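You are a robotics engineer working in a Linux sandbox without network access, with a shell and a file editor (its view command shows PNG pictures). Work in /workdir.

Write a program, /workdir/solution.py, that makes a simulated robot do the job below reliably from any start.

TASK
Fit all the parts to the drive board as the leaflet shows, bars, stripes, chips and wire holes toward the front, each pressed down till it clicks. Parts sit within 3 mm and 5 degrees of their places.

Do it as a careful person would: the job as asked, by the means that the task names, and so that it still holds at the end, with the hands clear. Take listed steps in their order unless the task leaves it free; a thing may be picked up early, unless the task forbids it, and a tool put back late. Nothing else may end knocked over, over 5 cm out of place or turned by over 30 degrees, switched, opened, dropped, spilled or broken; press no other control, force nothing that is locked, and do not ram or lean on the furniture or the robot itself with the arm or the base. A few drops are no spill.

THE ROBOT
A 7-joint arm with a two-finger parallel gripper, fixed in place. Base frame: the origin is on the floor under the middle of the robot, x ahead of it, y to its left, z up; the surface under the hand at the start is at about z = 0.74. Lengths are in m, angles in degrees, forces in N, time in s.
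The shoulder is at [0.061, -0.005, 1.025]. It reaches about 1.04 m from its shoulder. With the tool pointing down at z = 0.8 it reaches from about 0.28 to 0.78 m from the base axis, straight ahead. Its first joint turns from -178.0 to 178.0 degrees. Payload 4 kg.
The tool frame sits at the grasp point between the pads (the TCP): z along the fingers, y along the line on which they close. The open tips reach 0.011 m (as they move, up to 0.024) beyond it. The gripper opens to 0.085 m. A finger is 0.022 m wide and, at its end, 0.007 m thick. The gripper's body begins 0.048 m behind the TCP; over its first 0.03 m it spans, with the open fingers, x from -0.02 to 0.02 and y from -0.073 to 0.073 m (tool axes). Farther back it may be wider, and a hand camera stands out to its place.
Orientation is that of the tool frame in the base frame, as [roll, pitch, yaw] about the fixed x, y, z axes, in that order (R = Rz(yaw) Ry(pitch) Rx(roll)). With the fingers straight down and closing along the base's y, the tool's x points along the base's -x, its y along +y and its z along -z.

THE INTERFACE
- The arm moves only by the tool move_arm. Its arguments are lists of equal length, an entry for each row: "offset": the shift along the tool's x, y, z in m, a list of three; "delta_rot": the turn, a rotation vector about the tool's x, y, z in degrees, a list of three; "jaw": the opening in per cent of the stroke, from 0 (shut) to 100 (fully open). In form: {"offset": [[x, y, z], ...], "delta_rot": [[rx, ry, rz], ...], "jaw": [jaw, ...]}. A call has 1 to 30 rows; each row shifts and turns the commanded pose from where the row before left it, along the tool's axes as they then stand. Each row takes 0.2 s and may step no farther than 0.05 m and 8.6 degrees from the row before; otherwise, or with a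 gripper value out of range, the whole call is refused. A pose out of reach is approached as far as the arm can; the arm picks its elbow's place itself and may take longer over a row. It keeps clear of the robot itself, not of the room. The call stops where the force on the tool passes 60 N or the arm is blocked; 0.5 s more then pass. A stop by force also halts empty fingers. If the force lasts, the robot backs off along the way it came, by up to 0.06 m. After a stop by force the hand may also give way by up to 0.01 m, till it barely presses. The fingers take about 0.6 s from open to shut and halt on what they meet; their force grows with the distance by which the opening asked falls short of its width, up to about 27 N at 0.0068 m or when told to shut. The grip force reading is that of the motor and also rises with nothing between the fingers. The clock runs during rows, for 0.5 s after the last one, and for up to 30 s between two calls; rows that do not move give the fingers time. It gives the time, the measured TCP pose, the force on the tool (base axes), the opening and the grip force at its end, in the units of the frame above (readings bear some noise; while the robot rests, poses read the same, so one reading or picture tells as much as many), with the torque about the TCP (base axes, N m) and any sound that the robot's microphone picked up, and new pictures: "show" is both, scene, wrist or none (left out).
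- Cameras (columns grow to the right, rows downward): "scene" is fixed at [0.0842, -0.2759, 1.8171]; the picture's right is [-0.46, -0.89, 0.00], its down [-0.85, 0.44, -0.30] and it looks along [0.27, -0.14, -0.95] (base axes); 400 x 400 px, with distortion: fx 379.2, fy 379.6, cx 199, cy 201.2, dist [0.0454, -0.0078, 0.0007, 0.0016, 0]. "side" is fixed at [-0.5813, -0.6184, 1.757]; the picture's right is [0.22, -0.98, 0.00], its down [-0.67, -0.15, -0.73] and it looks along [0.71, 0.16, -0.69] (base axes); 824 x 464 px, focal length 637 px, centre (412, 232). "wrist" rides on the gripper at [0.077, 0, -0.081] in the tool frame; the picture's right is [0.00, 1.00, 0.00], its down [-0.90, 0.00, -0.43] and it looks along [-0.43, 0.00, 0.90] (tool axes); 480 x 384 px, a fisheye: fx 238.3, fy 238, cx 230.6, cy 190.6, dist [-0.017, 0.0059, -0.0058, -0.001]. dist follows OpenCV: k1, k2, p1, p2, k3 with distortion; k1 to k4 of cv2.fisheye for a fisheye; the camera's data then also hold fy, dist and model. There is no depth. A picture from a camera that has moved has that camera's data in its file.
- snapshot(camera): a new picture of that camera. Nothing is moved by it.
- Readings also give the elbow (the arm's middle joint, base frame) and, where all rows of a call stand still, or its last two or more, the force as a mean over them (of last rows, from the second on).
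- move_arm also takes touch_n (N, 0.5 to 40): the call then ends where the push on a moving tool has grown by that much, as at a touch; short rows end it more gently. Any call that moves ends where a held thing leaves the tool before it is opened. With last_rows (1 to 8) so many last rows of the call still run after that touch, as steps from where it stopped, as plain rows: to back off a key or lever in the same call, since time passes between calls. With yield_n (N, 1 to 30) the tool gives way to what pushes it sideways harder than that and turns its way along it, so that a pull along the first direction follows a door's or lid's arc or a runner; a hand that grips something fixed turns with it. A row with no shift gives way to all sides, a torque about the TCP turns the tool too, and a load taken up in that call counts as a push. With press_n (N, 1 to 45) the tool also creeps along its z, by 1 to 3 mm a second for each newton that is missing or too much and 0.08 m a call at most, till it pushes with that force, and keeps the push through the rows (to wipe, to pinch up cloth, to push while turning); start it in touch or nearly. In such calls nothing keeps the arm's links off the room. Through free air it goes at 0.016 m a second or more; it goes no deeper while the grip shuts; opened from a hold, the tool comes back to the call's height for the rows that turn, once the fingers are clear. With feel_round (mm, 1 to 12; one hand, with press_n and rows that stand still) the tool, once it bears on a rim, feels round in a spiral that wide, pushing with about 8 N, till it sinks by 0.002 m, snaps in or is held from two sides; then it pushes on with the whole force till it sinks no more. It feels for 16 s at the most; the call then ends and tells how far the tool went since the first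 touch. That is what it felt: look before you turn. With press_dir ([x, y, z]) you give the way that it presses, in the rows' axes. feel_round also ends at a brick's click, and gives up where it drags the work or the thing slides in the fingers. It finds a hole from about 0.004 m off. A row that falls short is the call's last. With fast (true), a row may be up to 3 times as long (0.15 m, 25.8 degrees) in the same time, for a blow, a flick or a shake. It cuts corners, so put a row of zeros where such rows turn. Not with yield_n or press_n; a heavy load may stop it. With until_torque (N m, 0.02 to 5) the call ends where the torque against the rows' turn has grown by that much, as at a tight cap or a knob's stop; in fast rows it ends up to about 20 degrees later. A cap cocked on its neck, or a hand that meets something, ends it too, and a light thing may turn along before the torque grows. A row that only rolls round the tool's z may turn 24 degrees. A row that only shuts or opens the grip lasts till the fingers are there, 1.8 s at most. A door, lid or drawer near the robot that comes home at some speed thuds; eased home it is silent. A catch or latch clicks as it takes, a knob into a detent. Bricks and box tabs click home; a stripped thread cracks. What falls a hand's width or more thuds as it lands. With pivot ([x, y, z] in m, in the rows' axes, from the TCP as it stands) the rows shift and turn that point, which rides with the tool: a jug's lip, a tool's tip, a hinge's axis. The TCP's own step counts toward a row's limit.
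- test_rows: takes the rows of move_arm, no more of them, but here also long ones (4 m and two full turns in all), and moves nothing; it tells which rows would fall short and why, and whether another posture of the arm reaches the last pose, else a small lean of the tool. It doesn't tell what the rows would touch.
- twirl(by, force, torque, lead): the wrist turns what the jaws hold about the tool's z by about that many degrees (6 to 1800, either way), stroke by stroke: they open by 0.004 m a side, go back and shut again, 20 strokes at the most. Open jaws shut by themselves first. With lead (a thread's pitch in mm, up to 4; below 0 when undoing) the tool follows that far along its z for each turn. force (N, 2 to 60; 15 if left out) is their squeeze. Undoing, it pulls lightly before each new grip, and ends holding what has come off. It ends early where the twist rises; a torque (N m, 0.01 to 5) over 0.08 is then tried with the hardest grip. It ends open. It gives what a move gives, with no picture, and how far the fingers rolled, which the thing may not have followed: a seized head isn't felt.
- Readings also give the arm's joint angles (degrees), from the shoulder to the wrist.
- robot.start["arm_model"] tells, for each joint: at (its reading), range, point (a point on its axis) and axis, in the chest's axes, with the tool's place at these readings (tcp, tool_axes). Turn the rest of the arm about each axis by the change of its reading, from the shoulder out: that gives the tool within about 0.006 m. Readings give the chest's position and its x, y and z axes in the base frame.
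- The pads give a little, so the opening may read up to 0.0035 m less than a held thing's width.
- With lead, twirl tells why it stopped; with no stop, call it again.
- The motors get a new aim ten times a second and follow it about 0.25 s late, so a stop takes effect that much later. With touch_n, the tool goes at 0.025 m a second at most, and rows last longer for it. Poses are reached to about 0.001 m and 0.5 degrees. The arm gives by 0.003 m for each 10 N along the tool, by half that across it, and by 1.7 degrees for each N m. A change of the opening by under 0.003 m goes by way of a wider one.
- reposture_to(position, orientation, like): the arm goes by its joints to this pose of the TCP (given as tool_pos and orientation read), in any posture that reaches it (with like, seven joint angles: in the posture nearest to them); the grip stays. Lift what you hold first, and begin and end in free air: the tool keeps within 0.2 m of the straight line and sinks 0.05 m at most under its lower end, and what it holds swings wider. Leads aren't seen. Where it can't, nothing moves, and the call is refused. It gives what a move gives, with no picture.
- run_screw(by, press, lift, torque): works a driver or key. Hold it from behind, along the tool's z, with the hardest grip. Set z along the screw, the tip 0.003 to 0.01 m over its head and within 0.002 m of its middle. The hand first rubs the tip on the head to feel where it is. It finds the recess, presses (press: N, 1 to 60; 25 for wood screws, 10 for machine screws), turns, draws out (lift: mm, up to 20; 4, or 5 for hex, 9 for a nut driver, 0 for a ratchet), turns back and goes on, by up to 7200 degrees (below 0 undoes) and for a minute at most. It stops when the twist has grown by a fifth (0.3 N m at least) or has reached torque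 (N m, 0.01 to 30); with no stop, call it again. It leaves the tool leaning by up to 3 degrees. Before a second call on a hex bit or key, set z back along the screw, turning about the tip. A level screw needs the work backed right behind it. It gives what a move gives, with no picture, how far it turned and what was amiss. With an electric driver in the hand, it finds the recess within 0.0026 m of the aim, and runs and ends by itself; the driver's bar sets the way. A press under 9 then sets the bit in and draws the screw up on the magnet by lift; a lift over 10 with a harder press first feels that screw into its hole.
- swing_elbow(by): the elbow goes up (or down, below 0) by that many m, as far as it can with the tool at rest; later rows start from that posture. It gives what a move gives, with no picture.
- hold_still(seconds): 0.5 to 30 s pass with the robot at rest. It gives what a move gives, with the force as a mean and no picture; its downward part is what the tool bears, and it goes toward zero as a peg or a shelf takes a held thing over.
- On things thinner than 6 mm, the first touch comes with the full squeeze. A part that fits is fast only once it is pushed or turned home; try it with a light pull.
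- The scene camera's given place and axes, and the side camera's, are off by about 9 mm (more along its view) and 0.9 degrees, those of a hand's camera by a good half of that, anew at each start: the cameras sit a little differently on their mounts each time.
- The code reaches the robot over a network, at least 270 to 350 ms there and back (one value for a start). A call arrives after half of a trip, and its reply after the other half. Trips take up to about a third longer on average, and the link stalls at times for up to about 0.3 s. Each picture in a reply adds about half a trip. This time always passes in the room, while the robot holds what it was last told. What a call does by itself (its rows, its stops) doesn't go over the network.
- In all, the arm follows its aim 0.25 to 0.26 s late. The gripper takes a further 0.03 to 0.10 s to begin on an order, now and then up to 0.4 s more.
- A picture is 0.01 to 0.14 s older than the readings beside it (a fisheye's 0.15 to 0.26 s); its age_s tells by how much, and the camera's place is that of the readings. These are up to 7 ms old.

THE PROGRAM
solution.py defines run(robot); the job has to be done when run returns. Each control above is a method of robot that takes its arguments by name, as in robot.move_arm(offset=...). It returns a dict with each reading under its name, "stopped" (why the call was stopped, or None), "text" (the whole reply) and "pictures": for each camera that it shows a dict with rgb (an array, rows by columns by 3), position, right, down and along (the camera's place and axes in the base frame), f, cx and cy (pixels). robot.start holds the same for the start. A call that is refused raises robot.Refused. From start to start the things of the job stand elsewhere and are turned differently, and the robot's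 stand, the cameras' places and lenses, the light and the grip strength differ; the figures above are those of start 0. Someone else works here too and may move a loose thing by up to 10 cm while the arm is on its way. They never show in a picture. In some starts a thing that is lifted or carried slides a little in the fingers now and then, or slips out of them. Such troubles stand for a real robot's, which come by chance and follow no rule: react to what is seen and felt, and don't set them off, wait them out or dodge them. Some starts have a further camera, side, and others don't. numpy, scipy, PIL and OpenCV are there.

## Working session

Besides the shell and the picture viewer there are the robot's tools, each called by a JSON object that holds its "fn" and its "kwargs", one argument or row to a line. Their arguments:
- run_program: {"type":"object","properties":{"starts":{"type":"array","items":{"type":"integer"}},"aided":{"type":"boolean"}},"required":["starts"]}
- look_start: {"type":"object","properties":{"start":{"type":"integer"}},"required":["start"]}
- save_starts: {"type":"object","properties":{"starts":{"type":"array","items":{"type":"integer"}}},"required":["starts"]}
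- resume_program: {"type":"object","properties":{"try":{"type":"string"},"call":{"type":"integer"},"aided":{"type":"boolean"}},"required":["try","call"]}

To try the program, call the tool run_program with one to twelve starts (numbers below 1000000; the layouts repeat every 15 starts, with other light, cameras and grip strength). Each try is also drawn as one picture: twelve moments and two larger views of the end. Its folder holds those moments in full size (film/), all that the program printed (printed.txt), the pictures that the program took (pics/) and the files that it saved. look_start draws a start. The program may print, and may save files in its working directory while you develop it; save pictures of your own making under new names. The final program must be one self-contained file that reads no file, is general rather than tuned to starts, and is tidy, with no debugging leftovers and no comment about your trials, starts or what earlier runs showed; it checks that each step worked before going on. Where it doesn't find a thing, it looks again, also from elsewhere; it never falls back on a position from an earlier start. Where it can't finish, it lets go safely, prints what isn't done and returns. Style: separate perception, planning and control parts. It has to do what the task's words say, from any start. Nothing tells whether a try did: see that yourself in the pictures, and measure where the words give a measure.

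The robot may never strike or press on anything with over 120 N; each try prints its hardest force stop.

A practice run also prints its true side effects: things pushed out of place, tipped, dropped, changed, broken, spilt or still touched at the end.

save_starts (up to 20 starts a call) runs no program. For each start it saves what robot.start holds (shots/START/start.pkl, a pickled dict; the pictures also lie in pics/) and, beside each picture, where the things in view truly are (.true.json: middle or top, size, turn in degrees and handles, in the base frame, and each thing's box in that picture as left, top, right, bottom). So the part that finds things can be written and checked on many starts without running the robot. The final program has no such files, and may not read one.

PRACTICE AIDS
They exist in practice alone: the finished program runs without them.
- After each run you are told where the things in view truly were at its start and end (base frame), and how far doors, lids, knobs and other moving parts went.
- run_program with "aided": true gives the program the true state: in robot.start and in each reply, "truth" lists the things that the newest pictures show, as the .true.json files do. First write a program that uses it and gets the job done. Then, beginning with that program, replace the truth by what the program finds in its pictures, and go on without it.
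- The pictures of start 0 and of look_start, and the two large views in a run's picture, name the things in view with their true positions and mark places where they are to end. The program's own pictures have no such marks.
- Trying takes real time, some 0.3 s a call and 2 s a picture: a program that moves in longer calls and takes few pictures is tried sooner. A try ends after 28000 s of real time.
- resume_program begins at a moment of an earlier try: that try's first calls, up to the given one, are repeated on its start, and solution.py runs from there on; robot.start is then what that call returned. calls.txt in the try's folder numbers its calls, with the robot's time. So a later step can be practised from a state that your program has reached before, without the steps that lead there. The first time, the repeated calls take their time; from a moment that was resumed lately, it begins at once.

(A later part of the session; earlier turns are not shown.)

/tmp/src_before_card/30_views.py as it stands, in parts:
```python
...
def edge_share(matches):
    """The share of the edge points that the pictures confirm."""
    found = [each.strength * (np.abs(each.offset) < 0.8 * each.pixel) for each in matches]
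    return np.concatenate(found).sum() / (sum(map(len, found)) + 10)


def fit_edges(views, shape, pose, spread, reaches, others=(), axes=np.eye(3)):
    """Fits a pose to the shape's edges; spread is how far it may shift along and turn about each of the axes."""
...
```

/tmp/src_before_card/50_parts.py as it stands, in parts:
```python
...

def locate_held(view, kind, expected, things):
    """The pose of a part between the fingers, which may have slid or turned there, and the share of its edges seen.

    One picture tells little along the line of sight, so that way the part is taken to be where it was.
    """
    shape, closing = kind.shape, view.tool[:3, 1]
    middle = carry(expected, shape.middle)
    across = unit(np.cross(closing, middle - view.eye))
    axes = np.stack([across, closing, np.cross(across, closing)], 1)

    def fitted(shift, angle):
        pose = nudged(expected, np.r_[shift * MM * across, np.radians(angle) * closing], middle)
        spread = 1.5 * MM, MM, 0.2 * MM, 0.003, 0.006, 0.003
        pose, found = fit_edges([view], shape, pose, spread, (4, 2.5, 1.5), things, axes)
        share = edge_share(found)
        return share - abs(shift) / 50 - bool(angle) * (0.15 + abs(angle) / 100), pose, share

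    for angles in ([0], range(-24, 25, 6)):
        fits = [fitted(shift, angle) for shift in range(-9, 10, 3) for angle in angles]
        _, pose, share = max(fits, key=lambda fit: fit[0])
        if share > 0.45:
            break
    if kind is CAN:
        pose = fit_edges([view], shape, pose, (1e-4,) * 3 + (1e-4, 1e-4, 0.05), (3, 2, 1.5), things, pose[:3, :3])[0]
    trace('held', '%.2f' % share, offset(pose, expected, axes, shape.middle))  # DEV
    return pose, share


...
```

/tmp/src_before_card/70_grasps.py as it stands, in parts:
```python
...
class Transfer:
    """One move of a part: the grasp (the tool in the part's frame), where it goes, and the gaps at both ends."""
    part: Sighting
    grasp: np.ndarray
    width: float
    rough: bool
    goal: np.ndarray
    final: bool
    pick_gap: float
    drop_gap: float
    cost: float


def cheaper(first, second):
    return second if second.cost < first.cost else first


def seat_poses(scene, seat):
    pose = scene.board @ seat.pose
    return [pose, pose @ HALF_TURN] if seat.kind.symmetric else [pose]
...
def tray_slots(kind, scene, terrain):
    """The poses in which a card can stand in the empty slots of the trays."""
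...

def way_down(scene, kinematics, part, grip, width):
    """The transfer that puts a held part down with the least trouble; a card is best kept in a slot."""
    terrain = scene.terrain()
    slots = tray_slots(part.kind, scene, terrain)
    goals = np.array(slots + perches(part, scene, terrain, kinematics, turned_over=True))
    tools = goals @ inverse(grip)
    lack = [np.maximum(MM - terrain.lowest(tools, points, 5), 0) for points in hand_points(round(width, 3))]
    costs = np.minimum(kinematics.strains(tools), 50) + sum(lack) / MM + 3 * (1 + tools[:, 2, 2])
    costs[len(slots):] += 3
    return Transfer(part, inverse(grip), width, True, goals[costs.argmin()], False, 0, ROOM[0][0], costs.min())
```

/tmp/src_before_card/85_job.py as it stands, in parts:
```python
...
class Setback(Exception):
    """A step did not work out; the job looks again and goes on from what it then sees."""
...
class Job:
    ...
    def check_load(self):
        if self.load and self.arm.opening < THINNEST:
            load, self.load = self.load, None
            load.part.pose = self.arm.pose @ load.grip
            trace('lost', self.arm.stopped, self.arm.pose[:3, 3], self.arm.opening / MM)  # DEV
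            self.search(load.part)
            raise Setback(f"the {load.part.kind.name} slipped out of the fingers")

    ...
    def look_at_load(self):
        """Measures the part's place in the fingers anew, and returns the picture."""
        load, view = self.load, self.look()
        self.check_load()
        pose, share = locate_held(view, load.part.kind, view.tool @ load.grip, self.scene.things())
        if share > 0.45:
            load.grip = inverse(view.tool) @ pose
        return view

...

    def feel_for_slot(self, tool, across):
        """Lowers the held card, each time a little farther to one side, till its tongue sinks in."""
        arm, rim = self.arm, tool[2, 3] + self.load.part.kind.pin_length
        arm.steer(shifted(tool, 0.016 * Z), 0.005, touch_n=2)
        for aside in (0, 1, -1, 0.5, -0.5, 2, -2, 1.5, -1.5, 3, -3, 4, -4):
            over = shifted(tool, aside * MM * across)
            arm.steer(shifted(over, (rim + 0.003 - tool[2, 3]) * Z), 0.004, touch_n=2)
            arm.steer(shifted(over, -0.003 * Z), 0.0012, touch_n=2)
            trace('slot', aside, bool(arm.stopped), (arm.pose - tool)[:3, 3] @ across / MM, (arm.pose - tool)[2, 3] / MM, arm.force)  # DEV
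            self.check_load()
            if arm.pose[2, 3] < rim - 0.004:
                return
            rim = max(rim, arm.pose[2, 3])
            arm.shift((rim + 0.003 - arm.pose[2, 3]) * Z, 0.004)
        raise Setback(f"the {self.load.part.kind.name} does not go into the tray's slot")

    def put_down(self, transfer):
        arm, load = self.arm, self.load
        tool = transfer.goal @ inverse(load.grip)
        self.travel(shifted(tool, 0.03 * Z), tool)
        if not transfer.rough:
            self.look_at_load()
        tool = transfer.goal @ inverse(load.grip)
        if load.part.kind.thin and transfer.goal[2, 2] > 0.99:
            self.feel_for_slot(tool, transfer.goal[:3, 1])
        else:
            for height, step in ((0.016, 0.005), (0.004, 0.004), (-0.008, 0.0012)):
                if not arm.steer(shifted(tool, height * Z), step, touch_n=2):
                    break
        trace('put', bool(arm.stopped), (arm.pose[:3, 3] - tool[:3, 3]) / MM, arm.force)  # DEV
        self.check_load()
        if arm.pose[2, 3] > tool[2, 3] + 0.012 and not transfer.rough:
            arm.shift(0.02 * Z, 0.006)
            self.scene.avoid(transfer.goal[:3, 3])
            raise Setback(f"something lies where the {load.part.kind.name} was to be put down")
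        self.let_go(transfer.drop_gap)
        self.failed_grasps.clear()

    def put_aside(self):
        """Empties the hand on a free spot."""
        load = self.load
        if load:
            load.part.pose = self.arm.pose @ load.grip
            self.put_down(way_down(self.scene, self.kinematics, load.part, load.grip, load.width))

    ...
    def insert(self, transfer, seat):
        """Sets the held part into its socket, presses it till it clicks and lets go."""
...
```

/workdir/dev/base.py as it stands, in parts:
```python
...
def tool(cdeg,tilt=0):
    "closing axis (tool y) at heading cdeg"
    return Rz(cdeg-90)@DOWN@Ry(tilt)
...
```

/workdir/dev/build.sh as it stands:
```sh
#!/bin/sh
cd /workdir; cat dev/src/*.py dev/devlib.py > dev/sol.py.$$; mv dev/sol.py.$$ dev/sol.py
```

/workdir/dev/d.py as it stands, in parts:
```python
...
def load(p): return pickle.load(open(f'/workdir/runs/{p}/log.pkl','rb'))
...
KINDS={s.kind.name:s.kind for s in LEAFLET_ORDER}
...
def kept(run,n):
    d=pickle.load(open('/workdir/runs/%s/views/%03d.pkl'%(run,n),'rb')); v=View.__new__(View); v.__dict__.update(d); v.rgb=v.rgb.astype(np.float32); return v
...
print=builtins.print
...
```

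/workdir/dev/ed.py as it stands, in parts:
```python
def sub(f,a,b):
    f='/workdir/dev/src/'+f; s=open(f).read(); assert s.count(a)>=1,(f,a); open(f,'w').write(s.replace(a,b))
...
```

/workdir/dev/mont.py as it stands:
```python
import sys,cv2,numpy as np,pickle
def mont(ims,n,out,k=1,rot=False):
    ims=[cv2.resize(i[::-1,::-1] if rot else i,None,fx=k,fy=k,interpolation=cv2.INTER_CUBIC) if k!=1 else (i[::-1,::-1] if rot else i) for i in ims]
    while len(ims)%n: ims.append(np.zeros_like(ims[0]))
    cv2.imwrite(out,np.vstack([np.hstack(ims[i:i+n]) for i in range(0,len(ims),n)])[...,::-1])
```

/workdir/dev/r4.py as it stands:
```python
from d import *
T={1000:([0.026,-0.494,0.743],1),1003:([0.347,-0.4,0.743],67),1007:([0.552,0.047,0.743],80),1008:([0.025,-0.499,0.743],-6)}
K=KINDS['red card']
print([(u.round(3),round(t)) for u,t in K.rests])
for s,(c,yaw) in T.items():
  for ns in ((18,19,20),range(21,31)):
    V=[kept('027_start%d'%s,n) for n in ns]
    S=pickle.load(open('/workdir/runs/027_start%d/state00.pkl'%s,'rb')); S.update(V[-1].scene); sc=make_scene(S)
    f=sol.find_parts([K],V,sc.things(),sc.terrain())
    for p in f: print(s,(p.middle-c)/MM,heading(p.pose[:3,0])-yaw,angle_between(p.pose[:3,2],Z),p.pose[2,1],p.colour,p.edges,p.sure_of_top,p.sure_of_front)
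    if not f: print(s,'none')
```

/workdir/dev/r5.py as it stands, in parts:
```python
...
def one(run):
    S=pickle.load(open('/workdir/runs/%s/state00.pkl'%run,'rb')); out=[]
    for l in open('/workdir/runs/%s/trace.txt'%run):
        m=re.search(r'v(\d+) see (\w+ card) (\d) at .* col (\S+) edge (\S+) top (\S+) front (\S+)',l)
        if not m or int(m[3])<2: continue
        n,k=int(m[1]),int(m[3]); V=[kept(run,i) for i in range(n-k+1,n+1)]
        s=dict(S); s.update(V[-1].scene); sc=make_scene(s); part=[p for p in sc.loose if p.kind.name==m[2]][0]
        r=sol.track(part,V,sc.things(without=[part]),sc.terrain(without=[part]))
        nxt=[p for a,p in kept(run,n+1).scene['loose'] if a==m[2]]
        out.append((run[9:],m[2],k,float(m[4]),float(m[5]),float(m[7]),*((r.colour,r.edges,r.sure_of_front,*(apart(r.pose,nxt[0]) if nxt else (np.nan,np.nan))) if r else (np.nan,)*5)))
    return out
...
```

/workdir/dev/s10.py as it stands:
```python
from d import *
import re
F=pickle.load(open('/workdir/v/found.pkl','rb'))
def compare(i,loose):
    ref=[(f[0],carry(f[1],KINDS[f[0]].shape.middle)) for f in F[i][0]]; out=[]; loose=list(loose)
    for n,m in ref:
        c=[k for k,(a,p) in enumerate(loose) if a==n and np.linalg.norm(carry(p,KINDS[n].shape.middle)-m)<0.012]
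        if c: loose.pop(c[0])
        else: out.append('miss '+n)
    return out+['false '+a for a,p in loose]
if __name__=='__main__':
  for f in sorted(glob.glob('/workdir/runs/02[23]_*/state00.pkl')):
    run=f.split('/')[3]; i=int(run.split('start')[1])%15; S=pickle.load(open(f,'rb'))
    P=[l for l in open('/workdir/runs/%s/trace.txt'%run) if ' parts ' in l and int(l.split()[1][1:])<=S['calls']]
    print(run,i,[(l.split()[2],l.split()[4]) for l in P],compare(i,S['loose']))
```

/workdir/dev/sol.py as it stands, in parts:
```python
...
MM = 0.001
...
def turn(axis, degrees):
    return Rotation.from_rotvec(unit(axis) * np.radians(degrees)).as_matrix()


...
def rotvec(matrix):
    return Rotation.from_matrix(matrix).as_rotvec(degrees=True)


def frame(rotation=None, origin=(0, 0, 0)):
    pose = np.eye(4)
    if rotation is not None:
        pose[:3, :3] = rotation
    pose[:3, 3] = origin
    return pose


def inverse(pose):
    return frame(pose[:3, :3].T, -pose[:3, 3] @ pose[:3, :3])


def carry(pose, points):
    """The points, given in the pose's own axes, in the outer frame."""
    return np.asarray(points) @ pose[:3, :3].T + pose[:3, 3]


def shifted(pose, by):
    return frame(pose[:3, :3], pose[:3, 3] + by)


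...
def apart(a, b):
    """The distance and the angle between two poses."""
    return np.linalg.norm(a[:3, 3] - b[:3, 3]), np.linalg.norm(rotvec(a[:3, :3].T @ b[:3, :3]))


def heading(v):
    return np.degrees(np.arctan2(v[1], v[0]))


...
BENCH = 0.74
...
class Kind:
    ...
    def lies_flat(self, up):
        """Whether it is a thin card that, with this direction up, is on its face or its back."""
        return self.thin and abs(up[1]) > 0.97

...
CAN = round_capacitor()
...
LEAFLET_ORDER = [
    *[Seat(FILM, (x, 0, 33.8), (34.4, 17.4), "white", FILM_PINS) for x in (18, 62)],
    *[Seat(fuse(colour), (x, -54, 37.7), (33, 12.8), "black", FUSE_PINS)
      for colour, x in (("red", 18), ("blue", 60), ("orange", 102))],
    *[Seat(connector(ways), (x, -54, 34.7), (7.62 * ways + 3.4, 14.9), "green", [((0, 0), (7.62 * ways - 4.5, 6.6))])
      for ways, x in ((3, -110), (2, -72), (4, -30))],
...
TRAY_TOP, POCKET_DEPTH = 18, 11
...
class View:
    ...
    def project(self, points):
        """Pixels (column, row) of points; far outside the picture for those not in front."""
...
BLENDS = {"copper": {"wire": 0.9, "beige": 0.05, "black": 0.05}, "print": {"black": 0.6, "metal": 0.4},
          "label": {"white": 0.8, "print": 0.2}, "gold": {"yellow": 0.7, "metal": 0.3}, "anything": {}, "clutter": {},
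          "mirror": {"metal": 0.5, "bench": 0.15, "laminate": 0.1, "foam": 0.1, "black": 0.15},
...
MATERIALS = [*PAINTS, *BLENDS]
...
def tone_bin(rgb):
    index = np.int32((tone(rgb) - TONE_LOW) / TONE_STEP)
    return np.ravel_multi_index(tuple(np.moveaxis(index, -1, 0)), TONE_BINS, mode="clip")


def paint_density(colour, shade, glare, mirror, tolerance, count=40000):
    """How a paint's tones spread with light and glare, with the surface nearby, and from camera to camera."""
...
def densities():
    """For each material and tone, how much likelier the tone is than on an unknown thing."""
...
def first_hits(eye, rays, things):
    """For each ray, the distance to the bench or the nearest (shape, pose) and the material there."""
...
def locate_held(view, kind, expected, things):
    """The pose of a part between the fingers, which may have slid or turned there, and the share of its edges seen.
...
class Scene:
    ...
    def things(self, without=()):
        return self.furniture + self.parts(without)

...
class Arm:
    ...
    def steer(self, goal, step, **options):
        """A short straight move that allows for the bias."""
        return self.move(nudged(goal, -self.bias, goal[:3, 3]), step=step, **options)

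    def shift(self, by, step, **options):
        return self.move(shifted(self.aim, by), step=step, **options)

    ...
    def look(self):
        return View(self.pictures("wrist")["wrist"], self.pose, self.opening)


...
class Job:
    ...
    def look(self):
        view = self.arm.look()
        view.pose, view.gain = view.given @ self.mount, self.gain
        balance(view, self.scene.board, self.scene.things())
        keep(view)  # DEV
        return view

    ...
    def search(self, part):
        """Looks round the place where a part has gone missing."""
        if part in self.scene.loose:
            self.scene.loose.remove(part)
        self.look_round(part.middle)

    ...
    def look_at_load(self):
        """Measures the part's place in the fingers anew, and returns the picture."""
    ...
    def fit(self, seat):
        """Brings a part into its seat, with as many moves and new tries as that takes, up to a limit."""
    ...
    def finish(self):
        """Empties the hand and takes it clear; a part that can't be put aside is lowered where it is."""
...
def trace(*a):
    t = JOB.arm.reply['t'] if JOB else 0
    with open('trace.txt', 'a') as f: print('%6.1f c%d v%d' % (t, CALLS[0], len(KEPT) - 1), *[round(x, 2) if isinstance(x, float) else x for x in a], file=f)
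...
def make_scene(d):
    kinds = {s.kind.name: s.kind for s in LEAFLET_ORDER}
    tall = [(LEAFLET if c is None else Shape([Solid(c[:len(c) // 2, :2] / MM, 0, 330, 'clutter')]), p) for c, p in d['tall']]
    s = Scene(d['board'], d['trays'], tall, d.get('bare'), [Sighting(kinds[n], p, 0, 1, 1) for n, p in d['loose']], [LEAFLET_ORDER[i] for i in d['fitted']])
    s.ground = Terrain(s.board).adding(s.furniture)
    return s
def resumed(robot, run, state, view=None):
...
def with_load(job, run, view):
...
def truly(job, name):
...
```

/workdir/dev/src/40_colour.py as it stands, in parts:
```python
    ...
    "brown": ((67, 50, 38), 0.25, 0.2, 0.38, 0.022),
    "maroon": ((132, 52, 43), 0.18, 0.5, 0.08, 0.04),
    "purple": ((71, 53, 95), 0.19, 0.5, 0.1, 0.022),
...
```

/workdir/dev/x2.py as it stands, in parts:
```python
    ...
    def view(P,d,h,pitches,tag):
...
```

```bash
cd /workdir; sed -n '/^def fit_edges/,/^def [a-z_]*(.*never/p' dev/src/30_views.py | head -60; cd dev; cat > r6.py <<'EOF'
from d import *
import re
for run in ['029_start1008']+[os.path.basename(p) for p in sorted(glob.glob('/workdir/runs/02[678]_*'))]:
    L=open('/workdir/runs/%s/trace.txt'%run).read().splitlines()
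    S=pickle.load(open('/workdir/runs/%s/state00.pkl'%run.replace('029','028'),'rb'))
    for i,l in enumerate(L):
        if ' held ' in l and (' slot ' in L[min(i+1,len(L)-1)] or (run[:3]=='029' and i<8)):
            n=int(l.split()[2][1:]); v=kept(run,n); s=dict(S); s.update(v.scene); sc=make_scene(s)
            name,grip,w=v.scene['load']; K=KINDS[name]; E=v.tool@grip
            p,share=sol.locate_held(v,K,E,sc.things()); out=[]
            for sp in (0.01,0.03):
                q,found=fit_edges([v],K.shape,p,(0.5*MM,)*3+(sp,0.003,sp),(3,2,1.5),sc.things(),p[:3,:3])
                out.append('%s %s %.2f'%((rotvec(q[:3,:3]@E[:3,:3].T)@E[:3,:3]).round(1),((carry(q,(0,0,-0.007))-carry(E,(0,0,-0.007)))@E[:3,:3]/MM).round(1),edge_share(found)))
            k=0
            while i+1+k<len(L) and ' slot ' in L[i+1+k] and '>>' not in L[i+1+k]: k+=1
            print('X',run[:3],run[9:],n,'feels',k,L[i+k].split()[6:8],'%.2f'%share,((carry(p,(0,0,-0.007))-carry(E,(0,0,-0.007)))@E[:3,:3]/MM).round(1),*out)
EOF
OMP_NUM_THREADS=1 python3 r6.py 2>&1 | grep -v "^held" | tail -50 | cut -c1-200
```

```text
def fit_edges(views, shape, pose, spread, reaches, others=(), axes=np.eye(3)):
    """Fits a pose to the shape's edges; spread is how far it may shift along and turn about each of the axes."""
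    moved, twists = np.zeros(6), np.kron(np.eye(2), axes)
    for reach in reaches:
        about = carry(pose, shape.middle)
        found = [match_edges(view, shape, pose, reach, others) for view in views]
        blocks = [(each, each.rows(about) @ twists) for each in found]
        change = solve_edges(blocks, np.power(spread, -2.0), -moved, reach)
        moved += change
        pose = nudged(pose, twists @ change, about)
    return pose, found
X 029 1008 0 feels 0 ['0.3', '1.2'] 0.77 [ 1.4  0.6 -0.2] [ 1.3 -0.8 -1. ] [1.6 1.9 0.1] 0.83 [ 2.7 -0.7 -3. ] [1.6 2.2 0.1] 0.88
X 029 1008 2 feels 0 ['-0.2', '0.2][0.'] 0.60 [-0.2 -0.2  0.3] [ 0.8 -0.  -0.5] [-0.2 -0.3  0.3] 0.62 [ 5.3  0.1 -2.6] [0.1 1.3 0.4] 0.71
X 026 1002 29 feels 5 ['-1.01', '1.54'] 0.54 [-0.1  1.1  0.2] [ 0.5 -0.1 -0. ] [-0.1  1.4 -0.3] 0.72 [ 0.5 -0.1 -0. ] [-0.1  1.4 -0.3] 0.72
X 026 1002 45 feels 3 ['-1.12', '1.69'] 0.75 [0.1 0.7 0.1] [ 0.4 -0.2  0.2] [ 0.1  0.9 -0.5] 0.75 [ 0.4 -0.2  0.2] [ 0.1  0.9 -0.5] 0.75
X 026 1002 67 feels 1 ['0.08', '-0.64'] 0.80 [ 0.4 -1.5  0.7] [ 0.3 -0.  -0.3] [ 0.4 -1.4  1.2] 0.81 [ 0.3 -0.  -0.3] [ 0.4 -1.4  1.2] 0.81
X 027 1000 86 feels 5 ['-1.04', '0.74'] 0.54 [1.1 0.  0.1] [-1.  -0.1 -0.1] [ 1.1 -0.1 -0.2] 0.54 [-1.  -0.1 -0.1] [ 1.1 -0.1 -0.2] 0.54
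X 027 1000 98 feels 1 ['-0.59', '0.97'] 0.55 [0.7 0.5 0.1] [ 0.3  0.1 -0.2] [0.7 0.5 0.2] 0.56 [ 0.3  0.1 -0.3] [0.7 0.5 0.2] 0.56
X 027 1000 216 feels 1 ['0.02', '0.91'] 0.76 [0.3 0.7 0.5] [-0.2 -0.3  0.2] [0.3 1.4 0.4] 0.78 [-0.9 -0.2  0.7] [0.3 1.2 0.4] 0.78
X 027 1003 80 feels 4 ['-0.21', '0.58'] 0.47 [-0.5  0.3  0.1] [-0.8  0.2 -1.7] [-0.7  0.2  0. ] 0.53 [-0.9  0.2 -1.8] [-0.7  0.1 -0. ] 0.54
X 027 1003 96 feels 5 ['-0.02', '1.47'] 0.46 [-0.4 -0.4 -0.3] [-0.  -0.   0.1] [-0.4 -0.2 -0.9] 0.50 [-0.  -0.   0.2] [-0.4 -0.2 -0.9] 0.50
X 028 1000 24 feels 2 ['0.36', '1.49'] 0.69 [-1.  -0.5 -0. ] [-0.4  0.1  0.3] [-1.1 -0.5 -0.4] 0.71 [-0.4  0.1  0.3] [-1.1 -0.5 -0.4] 0.71
X 028 1000 36 feels 1 ['0.5', '1.19'] 0.59 [-0.6 -0.5 -0.1] [-1.   0.2  0.8] [-0.9 -0.7 -0.5] 0.69 [-1.1  0.2  0.9] [-0.9 -0.7 -0.5] 0.69
X 028 1000 48 feels 2 ['1.17', '-0.46'] 0.63 [-0.4 -0.6  0.1] [-0.5  0.1  0.9] [-0.5 -0.6  0.2] 0.63 [-0.5  0.1  1. ] [-0.5 -0.6  0.2] 0.64
X 028 1000 69 feels 5 ['-0.36', '3.13'] 0.72 [0.  0.7 1.4] [-0.8 -0.3 -0. ] [0.1 1.5 1.2] 0.86 [-2.6 -0.3  0.1] [0.1 0.8 1.3] 0.83
X 028 1003 24 feels 4 ['0.31', '-0.16'] 0.71 [ 0.4 -0.6  0.2] [-0.7  0.2  0.5] [ 0.3 -0.6  0.4] 0.72 [-0.7  0.2  0.5] [ 0.3 -0.6  0.4] 0.71
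X 028 1003 36 feels 4 ['-0.09', '-0.67'] 0.67 [ 0.5 -0.4  0.1] [-0.8 -0.1 -0.7] [ 0.6 -0.4  0.4] 0.68 [-0.8 -0.1 -0.7] [ 0.6 -0.5  0.4] 0.68
X 028 1003 48 feels 1 ['-0.36', '0.54'] 0.80 [ 1.6 -0.7 -0.4] [-0.6 -0.3 -0.3] [ 1.6 -1.5 -0.6] 0.80 [-0.8 -0.2 -0.8] [ 1.6 -1.5 -0.6] 0.80
X 028 1003 66 feels 5 ['-1.26', '1.36'] 0.57 [-0.5 -0.2 -0. ] [-1.3 -0.1  0.1] [-0.5 -0.4 -0.6] 0.53 [-1.3 -0.1  0.2] [-0.5 -0.4 -0.6] 0.53
X 028 1007 24 feels 4 ['0.47', '0.77'] 0.70 [-0.8 -0.2 -0.1] [-1.4  0.1  0.6] [-0.9 -0.3 -0.1] 0.70 [-1.4  0.1  0.6] [-0.9 -0.3 -0.1] 0.70
X 028 1007 40 feels 1 ['0.08', '0.6'] 0.64 [-1.3  0.6 -0.1] [-0.5 -0.1 -1. ] [-1.1  0.5  0. ] 0.66 [-0.5 -0.1 -1. ] [-1.1  0.5  0. ] 0.66
X 028 1007 52 feels 2 ['1.22', '0.85'] 0.89 [-0.9 -0.1 -3.8] [-0.9  0.1 -0.1] [-0.8 -0.6 -3.8] 0.89 [-2.4  0.  -0.2] [-0.8 -1.1 -3.8] 0.85
X 028 1007 67 feels 1 ['0.36', '0.06'] 0.38 [ 0.9 -0.3  0.1] [-0.9 -0.1  0.5] [ 0.9 -0.6  0.4] 0.32 [-1.  -0.1  1. ] [ 0.9 -0.6  0.4] 0.34
X 028 1008 24 feels 2 ['1.04', '-0.05'] 0.85 [ 0.9  0.2 -0. ] [-0.8  0.1  0.1] [0.9 0.3 0.4] 0.85 [-0.8  0.1  0.1] [0.9 0.3 0.4] 0.85
X 028 1008 36 feels 13 ['-3.58', '7.66'] 0.76 [ 1.3  0.6 -0.1] [ 1.3 -0.8 -1. ] [1.6 1.9 0.1] 0.83 [ 2.5 -0.7 -3.1] [1.6 2.1 0.2] 0.86
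X 028 1008 46 feels 13 ['-3.81', '8.42'] 0.57 [ 0.1  1.4 -0.8] [-1.6 -0.2 -1.4] [ 0.3  1.2 -1. ] 0.61 [-1.6 -0.2 -1.5] [ 0.3  1.2 -0.9] 0.61
```

```bash
cd /workdir; python3 - <<'EOF'
import sys; sys.path.insert(0,'dev')
from ed import sub
sub('50_parts.py','''def locate_held(view, kind, expected, things):''','''def locate_held(view, part, expected, things):''')
sub('50_parts.py','''    One picture tells little along the line of sight, so that way the part is taken to be where it was.
    """
    shape, closing = kind.shape, view.tool[:3, 1]''','''    One picture tells little along the line of sight, so that way the part is taken to be where it was.
    The fingers square neither a round part nor a card that they have taken off the ground.
    """
    kind, shape, closing = part.kind, part.kind.shape, view.tool[:3, 1]''')
sub('50_parts.py','''    if kind is CAN:
        pose = fit_edges([view], shape, pose, (1e-4,) * 3 + (1e-4, 1e-4, 0.05), (3, 2, 1.5), things, pose[:3, :3])[0]
''','''    if kind is CAN or kind.lies_flat(part.pose[2, :3]):
        play = (1e-4,) * 5 + (0.05,) if kind is CAN else (0.5 * MM,) * 3 + (0.03, 0.003, 0.03)
        pose = fit_edges([view], shape, pose, play, (3, 2, 1.5), things, pose[:3, :3])[0]
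''')
sub('85_job.py','locate_held(view, load.part.kind, view.tool','locate_held(view, load.part, view.tool')
sub('70_grasps.py','''    cost: float


def cheaper''','''    cost: float

    @property
    def slotted(self):
        """Whether it stands a card up in a tray."""
        return self.part.kind.thin and self.goal[2, 2] > 0.99 and self.goal[2, 3] > BENCH + (TRAY_TOP - 2) * MM


def cheaper''')
sub('70_grasps.py','''def way_down(scene, kinematics, part, grip, width):
    """The transfer that puts a held part down with the least trouble; a card is best kept in a slot."""
    terrain = scene.terrain()
    slots = tray_slots(part.kind, scene, terrain)
''','''def way_down(scene, kinematics, part, grip, width, use_slots):
    """The transfer that puts a held part down with the least trouble; a card is best kept in a slot."""
    terrain = scene.terrain()
    slots = tray_slots(part.kind, scene, terrain) if use_slots else []
''')
s=open('dev/src/85_job.py').read()
a=s.index('    def feel_for_slot'); b=s.index('    def put_down')
s=s[:a]+'''    def feel_for_slot(self, slot):
        """Lowers the held card, each time a little shifted or turned, till its tongue sinks in."""
        arm, load = self.arm, self.load
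        tool = slot @ inverse(load.grip)
        rim = tool[2, 3] + load.part.kind.pin_length
        arm.steer(shifted(tool, 0.016 * Z), 0.005, touch_n=2)
        for twist, aside in itertools.product((0, 1.5, -1.5), (0, 1, -1, 0.5, -0.5, 1.7, -1.7)):
            over = slot @ frame(turn(Z, twist), aside * MM * Y) @ inverse(load.grip)
            arm.steer(shifted(over, (rim + 0.003 - tool[2, 3]) * Z), 0.004, touch_n=2)
            arm.steer(shifted(over, -0.003 * Z), 0.0012, touch_n=2)
            trace('slot', twist, aside, (arm.pose - tool)[:3, 3] @ slot[:3, :3] / MM, arm.force)  # DEV
            self.check_load()
            if arm.pose[2, 3] < rim - 0.004:
                return
            rim = max(rim, arm.pose[2, 3])
            arm.shift((rim + 0.003 - arm.pose[2, 3]) * Z, 0.004)
        arm.shift(0.015 * Z, 0.006)
        self.put_aside(use_slots=False)
        raise Setback(f"the {load.part.kind.name} does not go into the tray's slot")

'''+s[b:]
open('dev/src/85_job.py','w').write(s)
sub('85_job.py','''        if load.part.kind.thin and transfer.goal[2, 2] > 0.99:
            self.feel_for_slot(tool, transfer.goal[:3, 1])''','''        if transfer.slotted:
            self.feel_for_slot(transfer.goal)''')
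sub('85_job.py','''    def put_aside(self):''','''    def put_aside(self, use_slots=True):''')
sub('85_job.py','load.part, load.grip, load.width))','load.part, load.grip, load.width, use_slots))')
EOF
grep -h -A40 "===== 11 red card" runs/02[23]_*/trace.txt | awk '/===== 11/{f=1} /===== 12/{f=0} f && /confirm/' | cut -c1-110 | head -24; grep -h confirm runs/022_start102/trace.txt | head -0; grep -n "relay" runs/022_start102/trace.txt | head -3 | cut -c1-200; sed -n 3,5p runs/022_start102/trace.txt | cut -c1-200; ls -t v/*.pkl | head
```

```text
1446.6 c787 v123 confirm at [108.  12.  52.] tilt 2 col 0.02 edge 0.61 top 2486 front 293 moved [ 0.2 -0.3  1.
1460.2 c793 v124 confirm at [108.  12.  50.] tilt 1 col 0.26 edge 0.69 top 9601 front 2343 moved [0.1 0.3 0.1]
1052.5 c541 v83 confirm at [109.  12.  57.] tilt 0 flat col 0.12 edge 0.70 top 2908 front 90 moved [-0.5 -1.2 
1066.2 c547 v84 confirm at [107.  12.  52.] tilt 2 col 0.29 edge 0.66 top 9865 front 1710 moved [1.1 0.6 1.5][
1286.5 c711 v102 confirm at [109.  11.  52.] tilt 7 col 0.10 edge 0.58 top 1961 front 258 moved [-1.2  0.1  1.
1295.3 c716 v103 confirm at [108.  11.  51.] tilt 1 col 0.20 edge 0.68 top 6558 front 1365 moved [-0.3  0.5  0
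1070.2 c572 v88 confirm at [111.  11.  57.] tilt 0 flat col 0.19 edge 0.59 top 3081 front 298 moved [-2.5 -1.7
1079.4 c577 v89 confirm at [108.  11.  51.] tilt 0 col 0.29 edge 0.71 top 12041 front 2642 moved [-0.1  0.7  0
1536.9 c820 v125 confirm at [109.  12.  53.] tilt 2 col 0.12 edge 0.56 top 2483 front 205 moved [-1.3 -0.7  2.
1551.3 c826 v126 confirm at [107.  11.  52.] tilt 1 col 0.28 edge 0.70 top 7555 front 1752 moved [-0.3  1.1  1
1315.9 c713 v107 confirm at [108.  11.  51.] tilt 2 col 0.17 edge 0.68 top 2437 front 456 moved [-0.9  0.9  1.
1330.5 c719 v108 confirm at [108.  12.  50.] tilt 0 flat col 0.31 edge 0.58 top 8341 front 1388 moved [0.1 0.4
1308.7 c689 v103 confirm at [107.  12.  50.] tilt 0 col 0.03 edge 0.61 top 2285 front 236 moved [ 0.5  0.7 -0.
1317.5 c694 v104 confirm at [107.  12.  51.] tilt 0 col 0.18 edge 0.69 top 7485 front 1451 moved [0.3 0.5 0.3]
1403.4 c781 v123 confirm at [112.  12.  57.] tilt 0 flat col 0.05 edge 0.61 top 2302 front 251 moved [ 0.2 -3.
1416.9 c787 v124 confirm at [108.  12.  50.] tilt 0 flat col 0.34 edge 0.69 top 8783 front 2113 moved [ 0.4 -0
1459.6 c779 v117 confirm at [109.  13.  56.] tilt 27 col 0.07 edge 0.60 top 1126 front 317 moved [-0.6 -1.5  5
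1468.4 c784 v118 confirm at [108.  13.  51.] tilt 1 col 0.13 edge 0.63 top 6449 front 1313 moved [ 0.5 -0.4  0
1155.2 c645 v96 confirm at [108.  11.  51.] tilt 3 col 0.13 edge 0.69 top 2201 front 445 moved [-0.6 -0.1  0.3
1164.1 c650 v97 confirm at [108.  11.  52.] tilt 2 col 0.11 edge 0.79 top 8297 front 1857 moved [-0.6 -0.4  1.
1286.5 c687 v103 confirm at [111.  12.  55.] tilt 18 col 0.13 edge 0.73 top 2076 front 330 moved [-2.2 -2.6  4
1295.1 c692 v104 confirm at [108.  12.  51.] tilt 1 col 0.25 edge 0.69 top 7322 front 1480 moved [0.1 0.3 0.5]
1604.5 c867 v139 confirm at [107.  11.  49.] tilt 3 col 0.13 edge 0.56 top 1940 front 267 moved [ 0.4  1.5 -1.
1618.3 c873 v140 confirm at [108.  12.  51.] tilt 0 col 0.30 edge 0.61 top 9381 front 1845 moved [0.2 0.3 0.8]
4: 188.7 c112 v27 parts 19 of 19 sought ['relay', 'round capacitor']
192:1081.2 c601 v96 ===== 8 relay cpu 137 rss 251
193:1092.3 c605 v97 see relay 1 at [-408.  -53.   15.] tilt 0 flat col 0.50 edge 0.61 top 2292 front 516 moved [ 0.3 -0.8 -0.9][-4.7  0.1 -2.5]
  87.1 c60 v14 parts 17 of 19 sought ['film capacitor', 'film capacitor', 'red fuse', 'blue fuse']
 188.7 c112 v27 parts 19 of 19 sought ['relay', 'round capacitor']
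 188.7 c112 v27 ===== 0 film capacitor cpu 107 rss 251
v/s11_card.pkl
v/s11b.pkl
v/s11.pkl
v/h9.pkl
v/found.pkl
v/found_old.pkl
v/held1.pkl
v/held0.pkl
v/ins_res.pkl
v/ins.pkl
```

```bash
cd /workdir/dev; cat > r7.py <<'EOF'
from d import *
import re
K=KINDS['red card']
def pixels(v,P,things):
    px=np.stack(np.meshgrid(np.arange(480),np.arange(384)),-1); c=v.project(carry(P,K.shape.middle)[None])[0]
    m=(np.abs(px-c).max(-1)<70)
    rays=v.rays(px[m]); _,mat=first_hits(v.eye,rays,things+v.hand+[(K.shape,P)])
    M=np.zeros(m.shape,np.uint8); M[m]=mat==MATERIALS.index('maroon')
    return (v.rgb*v.gain)[M>0]
sets={'flat':[],'tray':[],'seat':[]}
for run in [os.path.basename(p) for p in sorted(glob.glob('/workdir/runs/02[238]_*'))]:
    S=pickle.load(open('/workdir/runs/%s/state00.pkl'%run,'rb')); cur=None
    for l in open('/workdir/runs/%s/trace.txt'%run):
        if '=====' in l: cur=l
        m=re.search(r'v(\d+) (see red card \d|confirm) at .* tilt (\d+)',l)
        if not m or (m[2]=='confirm' and '11 red' not in cur): continue
        n=int(m[1]); v=kept(run,n); s=dict(S); s.update(v.scene); sc=make_scene(s); part=[p for p in sc.loose if p.kind is K]
        if not part: continue
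        things=sc.things(without=part)
        P=fit_edges([v],K.shape,part[0].pose,(0.001,)*3+(0.01,)*3,(3,2),things)[0]
        x=pixels(v,P,things)
        if len(x)>300: sets['seat' if m[2]=='confirm' else 'flat' if int(m[3])>70 else 'tray'].append(x[np.random.permutation(len(x))[:300]])
pickle.dump(sets,open('/workdir/v/maroon.pkl','wb'))
for k,x in sets.items(): x=np.vstack(x); print(k,len(x)//300,[x[np.argsort(x[:,0])[int(len(x)*a):int(len(x)*(a+.1))]].mean(0).round() for a in (0,.2,.45,.7,.9)])
EOF
OMP_NUM_THREADS=1 python3 r7.py 2>&1 | tail | cut -c1-250
cat > r8.py <<'EOF'
from d import *
sets={k:np.vstack(x) for k,x in pickle.load(open('/workdir/v/maroon.pkl','rb')).items()}
bins={k:tone_bin(x) for k,x in sets.items()}; T=densities(); back=0.4*T[MATERIALS.index('anything')]
def ev(p):
    d=paint_density(*p)*20000
    return np.array([np.clip(np.log((d[b]+0.05)/back[b]),-3,3).mean()/3 for b in bins.values()])
print(list(sets))
print('old',ev(((98,39,32),.25,.5,.08,.04)),'new',ev(((132,52,43),.18,.5,.08,.04)))
x=np.array([120,48,40,.2,.5,.08,.04]); f=lambda x: ev((tuple(x[:3]),*x[3:]))
W=np.array([0.2,0.4,0.4]); best=f(x)@W; rnd=np.random.default_rng(0)
for i in range(500):
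    y=x*np.exp(rnd.normal(0,[.03,.03,.03,.1,.2,.25,.12])*(rnd.random(7)<.5)); y[:3]*=np.exp(rnd.normal(0,.03)); y[4]=min(y[4],.95)
    s=f(y)@W
    if s>best: x,best=y,s
print(x,f(x))
EOF
OMP_NUM_THREADS=1 python3 r8.py 2>&1 | tail | cut -c1-250
```

```text
flat 33 [array([74., 39., 37.]), array([113.,  50.,  45.]), array([123.,  57.,  51.]), array([133.,  62.,  56.]), array([151.,  91.,  84.])]
tray 87 [array([38., 17., 15.]), array([56., 25., 22.]), array([69., 33., 29.]), array([88., 45., 41.]), array([112.,  67.,  62.])]
seat 24 [array([38., 20., 14.]), array([60., 30., 22.]), array([73., 34., 27.]), array([88., 43., 35.]), array([119.,  86.,  76.])]
['flat', 'tray', 'seat']
old [0.153 0.69  0.412] new [0.787 0.608 0.32 ]
[122.727  41.48   32.661   0.371   0.683   0.014   0.037] [0.739 0.747 0.473]
```

```bash
cd /workdir; python3 - <<'EOF'
import sys; sys.path.insert(0,'dev')
from ed import sub
sub('40_colour.py','"maroon": ((132, 52, 43), 0.18, 0.5, 0.08, 0.04),','"maroon": ((123, 42, 33), 0.33, 0.68, 0.02, 0.038),')
EOF
cd dev; OMP_NUM_THREADS=1 python3 r4.py 2>&1 | tail -8 | cut -c1-200; OMP_NUM_THREADS=1 python3 r5.py 2>&1 | tail -14 | cut -c1-200
cd ..; cat > dev/x7.py <<'EOF'

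def run(robot):
    job = resumed(robot, '028_start1008', 0, 36); with_load(job, '028_start1008', 36)
    arm, load = job.arm, job.load
    seat = LEAFLET_ORDER[12]
    slots = tray_slots(load.part.kind, job.scene, job.scene.terrain())
    goal = min(slots, key=lambda s: sum(np.multiply(apart(s, arm.pose @ load.grip), (1000, 1))))
    load.part.pose = frame(turn(X, 90))
    job.look_at_load(); truly(job, 'purple')
    trace('goal', heading(goal[:3, 0]), heading((arm.pose @ load.grip)[:3, 0]))
    job.feel_for_slot(goal); trace('IN'); job.look(); truly(job, 'purple')
    arm.shift(0.02 * Z, 0.004)
    try: job.feel_for_slot(goal @ frame(None, 0.008 * Y))
    except Setback as e: trace('>>', e)
    job.look(); truly(job, 'purple')
    job.fit(seat); truly(job, 'purple')
    job.finish()
EOF
sh dev/mk.sh dev/x7.py
```

```text
1000 [ 0.464 -0.71  -0.171] -0.19073468837940688 91.36375960534953 0.9997167435025942 0.5318966 0.8330820828528863 4247.274089293859 4890.124421090534
1000 [ 0.229 -1.844  0.271] -0.16882786312127085 91.36376320993016 0.9997167420053005 0.49742344 0.8546777461088281 1797.5887044718452 2034.4028277884818
1003 [ 0.042  0.661 -0.067] -0.2589313776436768 91.36375923812565 0.9997167436551343 0.4649609 0.8386562848944772 4366.1669424279025 4852.551510651664
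1003 [0.337 0.306 0.383] -0.32867941109250864 91.36376195924612 0.9997167425248186 0.44413188 0.8871110650241416 2090.3459831712794 2012.7026489704294
1007 [-0.542  0.159  0.133] 0.4143358145285987 91.36376191124347 0.9997167425447572 0.53573793 0.8982117850078706 4406.107105289821 4861.888632061076
1007 [-0.461  0.329  0.213] 0.34236091806158697 91.36376260122408 0.9997167422581499 0.4287534 0.8577101687013003 2469.0781766017267 2460.0563710481965
1008 [0.306 1.035 0.025] 0.11398022600793567 91.36375940216736 0.9997167435869934 0.53645337 0.8890853136354968 4328.831712138814 4748.276319974849
1008 [0.278 0.612 0.276] -0.14424502342683976 91.36376334648982 0.9997167419485755 0.46469244 0.8757427877805857 1650.174264960572 1801.2932343250366
red card 40 median [   0.48     0.71  2029.5      0.511    0.725 2575.666    0.       0.081] 
 min [   0.24     0.6   1036.       0.388    0.602 1491.99     0.       0.003] 
 max [   0.77     0.81  5958.       0.755    0.812 6544.783    0.       0.65 ] nan 0
purple card 43 median [   0.58     0.65  1286.       0.573    0.675 1292.019    0.       0.095] 
 min [  0.43    0.53  245.      0.416   0.521 137.562   0.      0.018] 
 max [   0.74     0.83  3707.       0.742    0.854 4036.513    0.       0.415] nan 0
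('30', 'purple card', 2) [   0.63     0.59  1093.       0.6      0.615  774.925    0.       0.065]
('38', 'purple card', 2) [  0.57    0.68  746.      0.554   0.691 572.377   0.      0.041]
('212', 'purple card', 2) [  0.57    0.56  353.      0.547   0.574 137.562   0.      0.102]
('214', 'purple card', 2) [  0.61    0.53  800.      0.592   0.555 632.637   0.      0.092]
('229', 'purple card', 2) [  0.57    0.55  245.      0.56    0.551 140.169   0.      0.177]
```

{"fn": "resume_program", "kwargs": {
  "try": "028_start1008",
  "call": 216,
  "aided": true
}}

```text
start 1008: the program ran to its end; ended at 705 s after 172 calls; force stops 0; side effects: none; picture: runs/030_start1008/film.png
truly, at the start (base frame, m): film capacitor middle [0.415, -0.255, 0.747], turned 34.0 degrees; film capacitor middle [0.588, -0.107, 0.747], turned -125.0 degrees; red fuse middle [0.153, -0.513, 0.744], turned 61.0 degrees; blue fuse middle [0.564, -0.003, 0.744], turned -170.0 degrees; orange fuse middle [0.425, -0.495, 0.744], turned -156.0 degrees; three-way connector middle [0.266, -0.697, 0.752], turned 40.0 degrees; two-way connector middle [0.363, -0.282, 0.752], turned -106.0 degrees; four-way connector middle [0.863, -0.303, 0.752], turned 171.0 degrees; cube relay middle [0.51, -0.183, 0.756], turned 36.0 degrees; cube relay middle [0.221, -0.429, 0.756], turned 23.0 degrees; cube relay middle [0.869, -0.087, 0.756], turned 147.0 degrees; red card middle [0.394, -0.542, 0.774], turned -138.0 degrees; purple card middle [0.75, -0.146, 0.774], turned -138.0 degrees; ring inductor middle [0.783, 0.003, 0.759], turned 82.0 degrees; power module middle [0.792, -0.192, 0.763], turned -138.0 degrees; round capacitor middle [0.667, -0.212, 0.764], turned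 -61.0 degrees
truly, at the end (base frame, m): film capacitor middle [0.415, -0.255, 0.747], turned 34.0 degrees; film capacitor middle [0.588, -0.107, 0.747], turned -125.0 degrees; red fuse middle [0.153, -0.513, 0.744], turned 61.0 degrees; blue fuse middle [0.564, -0.003, 0.744], turned -170.0 degrees; orange fuse middle [0.425, -0.495, 0.744], turned -156.0 degrees; three-way connector middle [0.266, -0.697, 0.752], turned 40.0 degrees; two-way connector middle [0.363, -0.282, 0.752], turned -106.0 degrees; four-way connector middle [0.863, -0.303, 0.752], turned 171.0 degrees; cube relay middle [0.51, -0.183, 0.756], turned 36.0 degrees; cube relay middle [0.221, -0.429, 0.756], turned 23.0 degrees; cube relay middle [0.869, -0.087, 0.756], turned 147.0 degrees; red card middle [0.394, -0.541, 0.774], turned 42.0 degrees; purple card middle [0.439, -0.394, 0.791], turned -135.0 degrees; ring inductor middle [0.783, 0.003, 0.759], turned 82.0 degrees; power module middle [0.792, -0.192, 0.763], turned -138.0 degrees; round capacitor middle [0.667, -0.212, 0.764], turned -61.0 degrees
```

```bash
cd /workdir; cut -c1-200 runs/030_start1008/trace.txt | awk '!/ slot /||NR<9||NR>24'; cd dev; (OMP_NUM_THREADS=1 nohup python3 s11.py s11_card > /tmp/s11_card.out 2>&1 &)
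```

```text
 413.7 c1 v0 held 0.73 [ 0.4  1.4 -1.1][2.8 2.9 1.3]
 413.7 c1 v0 TRUTH {'name': 'purple card', 'centre': [0.751, -0.147, 0.803], 'yaw': 39.0, 'tilt': 2, 'foot_top_z': [0.779, 0.827]}
 413.7 c1 v0 goal 42.07 38.58
 419.9 c4 v0 slot 0 0 [ 1.  -0.1  1. ] [ 0.7 -1.  -0.3]
 419.9 c4 v0 IN
 421.0 c5 v1 TRUTH {'name': 'purple card', 'centre': [0.751, -0.146, 0.775], 'yaw': 42.0, 'tilt': 1, 'foot_top_z': [0.751, 0.798]}
 427.9 c9 v1 slot 0 0 [-1.  -0.6  7.7] [ 0.9  0.2 -0.1]
 432.2 c12 v1 slot 0 1 [0.5 0.8 7.6] [0.2 1.  0.7]
 501.4 c63 v1 slot -1.5 -0.5 [ 0.2 -0.4 10. ] [-0.3  0.5  0.7]
 505.8 c66 v1 slot -1.5 1.7 [ 0.8  2.1 10.3] [-0.3  0.4  0.2]
 509.8 c69 v1 slot -1.5 -1.7 [ 0.  -1.9 10.1] [-0.3  1.   0.7]
 529.3 c78 v1 put True [ 0.8 -0.3  3.4] [-0.1 -0.5  0.1]
 533.8 c81 v1 >> the purple card does not go into the tray's slot
 535.1 c82 v2 TRUTH {'name': 'purple card', 'centre': [0.051, -0.467, 0.743], 'yaw': 102.0, 'tilt': 91, 'foot_top_z': [0.739, 0.747]}
 542.8 c87 v3 see purple card 1 None
 562.6 c99 v6 parts 19 of 19 sought ['purple card']
 562.6 c99 v6 >> Setback: the purple card is not where it was.
 569.1 c103 v7 see purple card 1 at [ 434. -242.    3.] tilt 91 flat col 0.90 edge 0.88 top 5569 front 6405 moved [-0.1  0.1  0.2][-0.   0.  -0.1]
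 576.8 c107 v8 see purple card 2 at [ 434. -242.    3.] tilt 91 flat col 0.86 edge 0.79 top 10431 front 11310 moved [-0.2 -0.   0.1][ 0.  -0.   0.1]
 576.8 c107 v8 plan purple card x w40 lean 45>-46 gaps 6.0 6.0 cost 12.6 
 587.4 c112 v9 see purple card 3 at [ 434. -242.    3.] tilt 91 flat col 0.76 edge 0.81 top 13904 front 13743 moved [ 0.1 -0.  -0.1][-0.  0.  0.]
 594.9 c116 v9 grasp False [ 0.5  0.6 -0. ][0.1 0.1 0.1] [-0.1  0.2  1.3]
 597.0 c117 v9 felt True [ 0.5 -0.  -2.6] [-0.7  0.6  0.8]
 600.0 c119 v9 closed 39.7 40.0 [0.3 0.3 2.1] 24.8
 603.2 c121 v9 lifted 39.7 [-0.1  0.2 -0.3] []
 617.6 c127 v10 held 0.89 [ 0.8  1.5 -0.5][-0.2  0.6 -0.1]
 623.9 c130 v10 slot 0 0 [0.3 0.5 0.8] [ 0.5 -0.3  0.6]
 623.9 c130 v10 put True [-0.1  0.6  0.8] [ 0.5 -0.3  0.6]
 636.0 c138 v11 see purple card 1 at [-287.   26.   36.] tilt 0 col 0.67 edge 0.84 top 8234 front 3033 moved [-0.2 -0.2  0.4][-0.4 -0.1  0.3]
 648.5 c143 v12 see purple card 2 at [-287.   26.   35.] tilt 0 flat col 0.60 edge 0.80 top 12327 front 3588 moved [ 0.1 -0.  -0.5][ 0.3  0.3 -0.3]
 648.5 c143 v12 plan purple card x w40 lean -8>-8 gaps 6.0 6.0 cost 1.0 FINAL
 662.8 c149 v13 see purple card 3 at [-287.   26.   36.] tilt 0 col 0.63 edge 0.84 top 19122 front 5883 moved [-0.   0.   0.4][-0.3 -0.1  0.1]
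 669.6 c153 v13 grasp False [-0.1 -0.1 -0.3][-0.3  0.   0. ] [ 0.4  0.  -0.6]
 671.4 c154 v13 closed 40.6 40.0 [-0. -0. -0.] 25.0
 674.4 c156 v13 lifted 40.6 [-0.  -0.3 -0.2] []
 685.1 c161 v14 held 0.45 [-0.2 -1.4 -0.5][-0.   2.   0.2]
 685.1 c161 v14 board seen [0.6 0.4 0.4][ 0.1 -0.1 -0. ]
 690.2 c164 v14 down True [ 0.6 -1.   8. ][-0.2 -0.5  0.2] [ 2.5 -1.5 -0.7] False
 693.9 c165 v14 sound heard: snap
 693.9 c165 v14 pressed 3: it sank and bears again, or is h [ 1.2 -1.4  0.4] [ 0.4 -0.4  8.4] True ['the tool went since the first touch: [0.0006, -0.0002, -0.0052]', 'heard: snap']
 693.9 c165 v14 press [ 441.1 -395.9  803.7] [ 0.4 -0.4  8.4] True
 699.0 c168 v14 left [ 0.6 -0.8  0.6] True
 700.2 c169 v15 confirm at [108. -19.  51.] tilt 2 col 0.79 edge 0.76 top 7366 front 4101 moved [ 0.2 -0.2  0.9][1.3 1.  0.3]
 700.2 c169 v15 TRUTH {'name': 'purple card', 'centre': [0.439, -0.394, 0.791], 'yaw': -135.0, 'tilt': 1, 'foot_top_z': [0.767, 0.814]}
```

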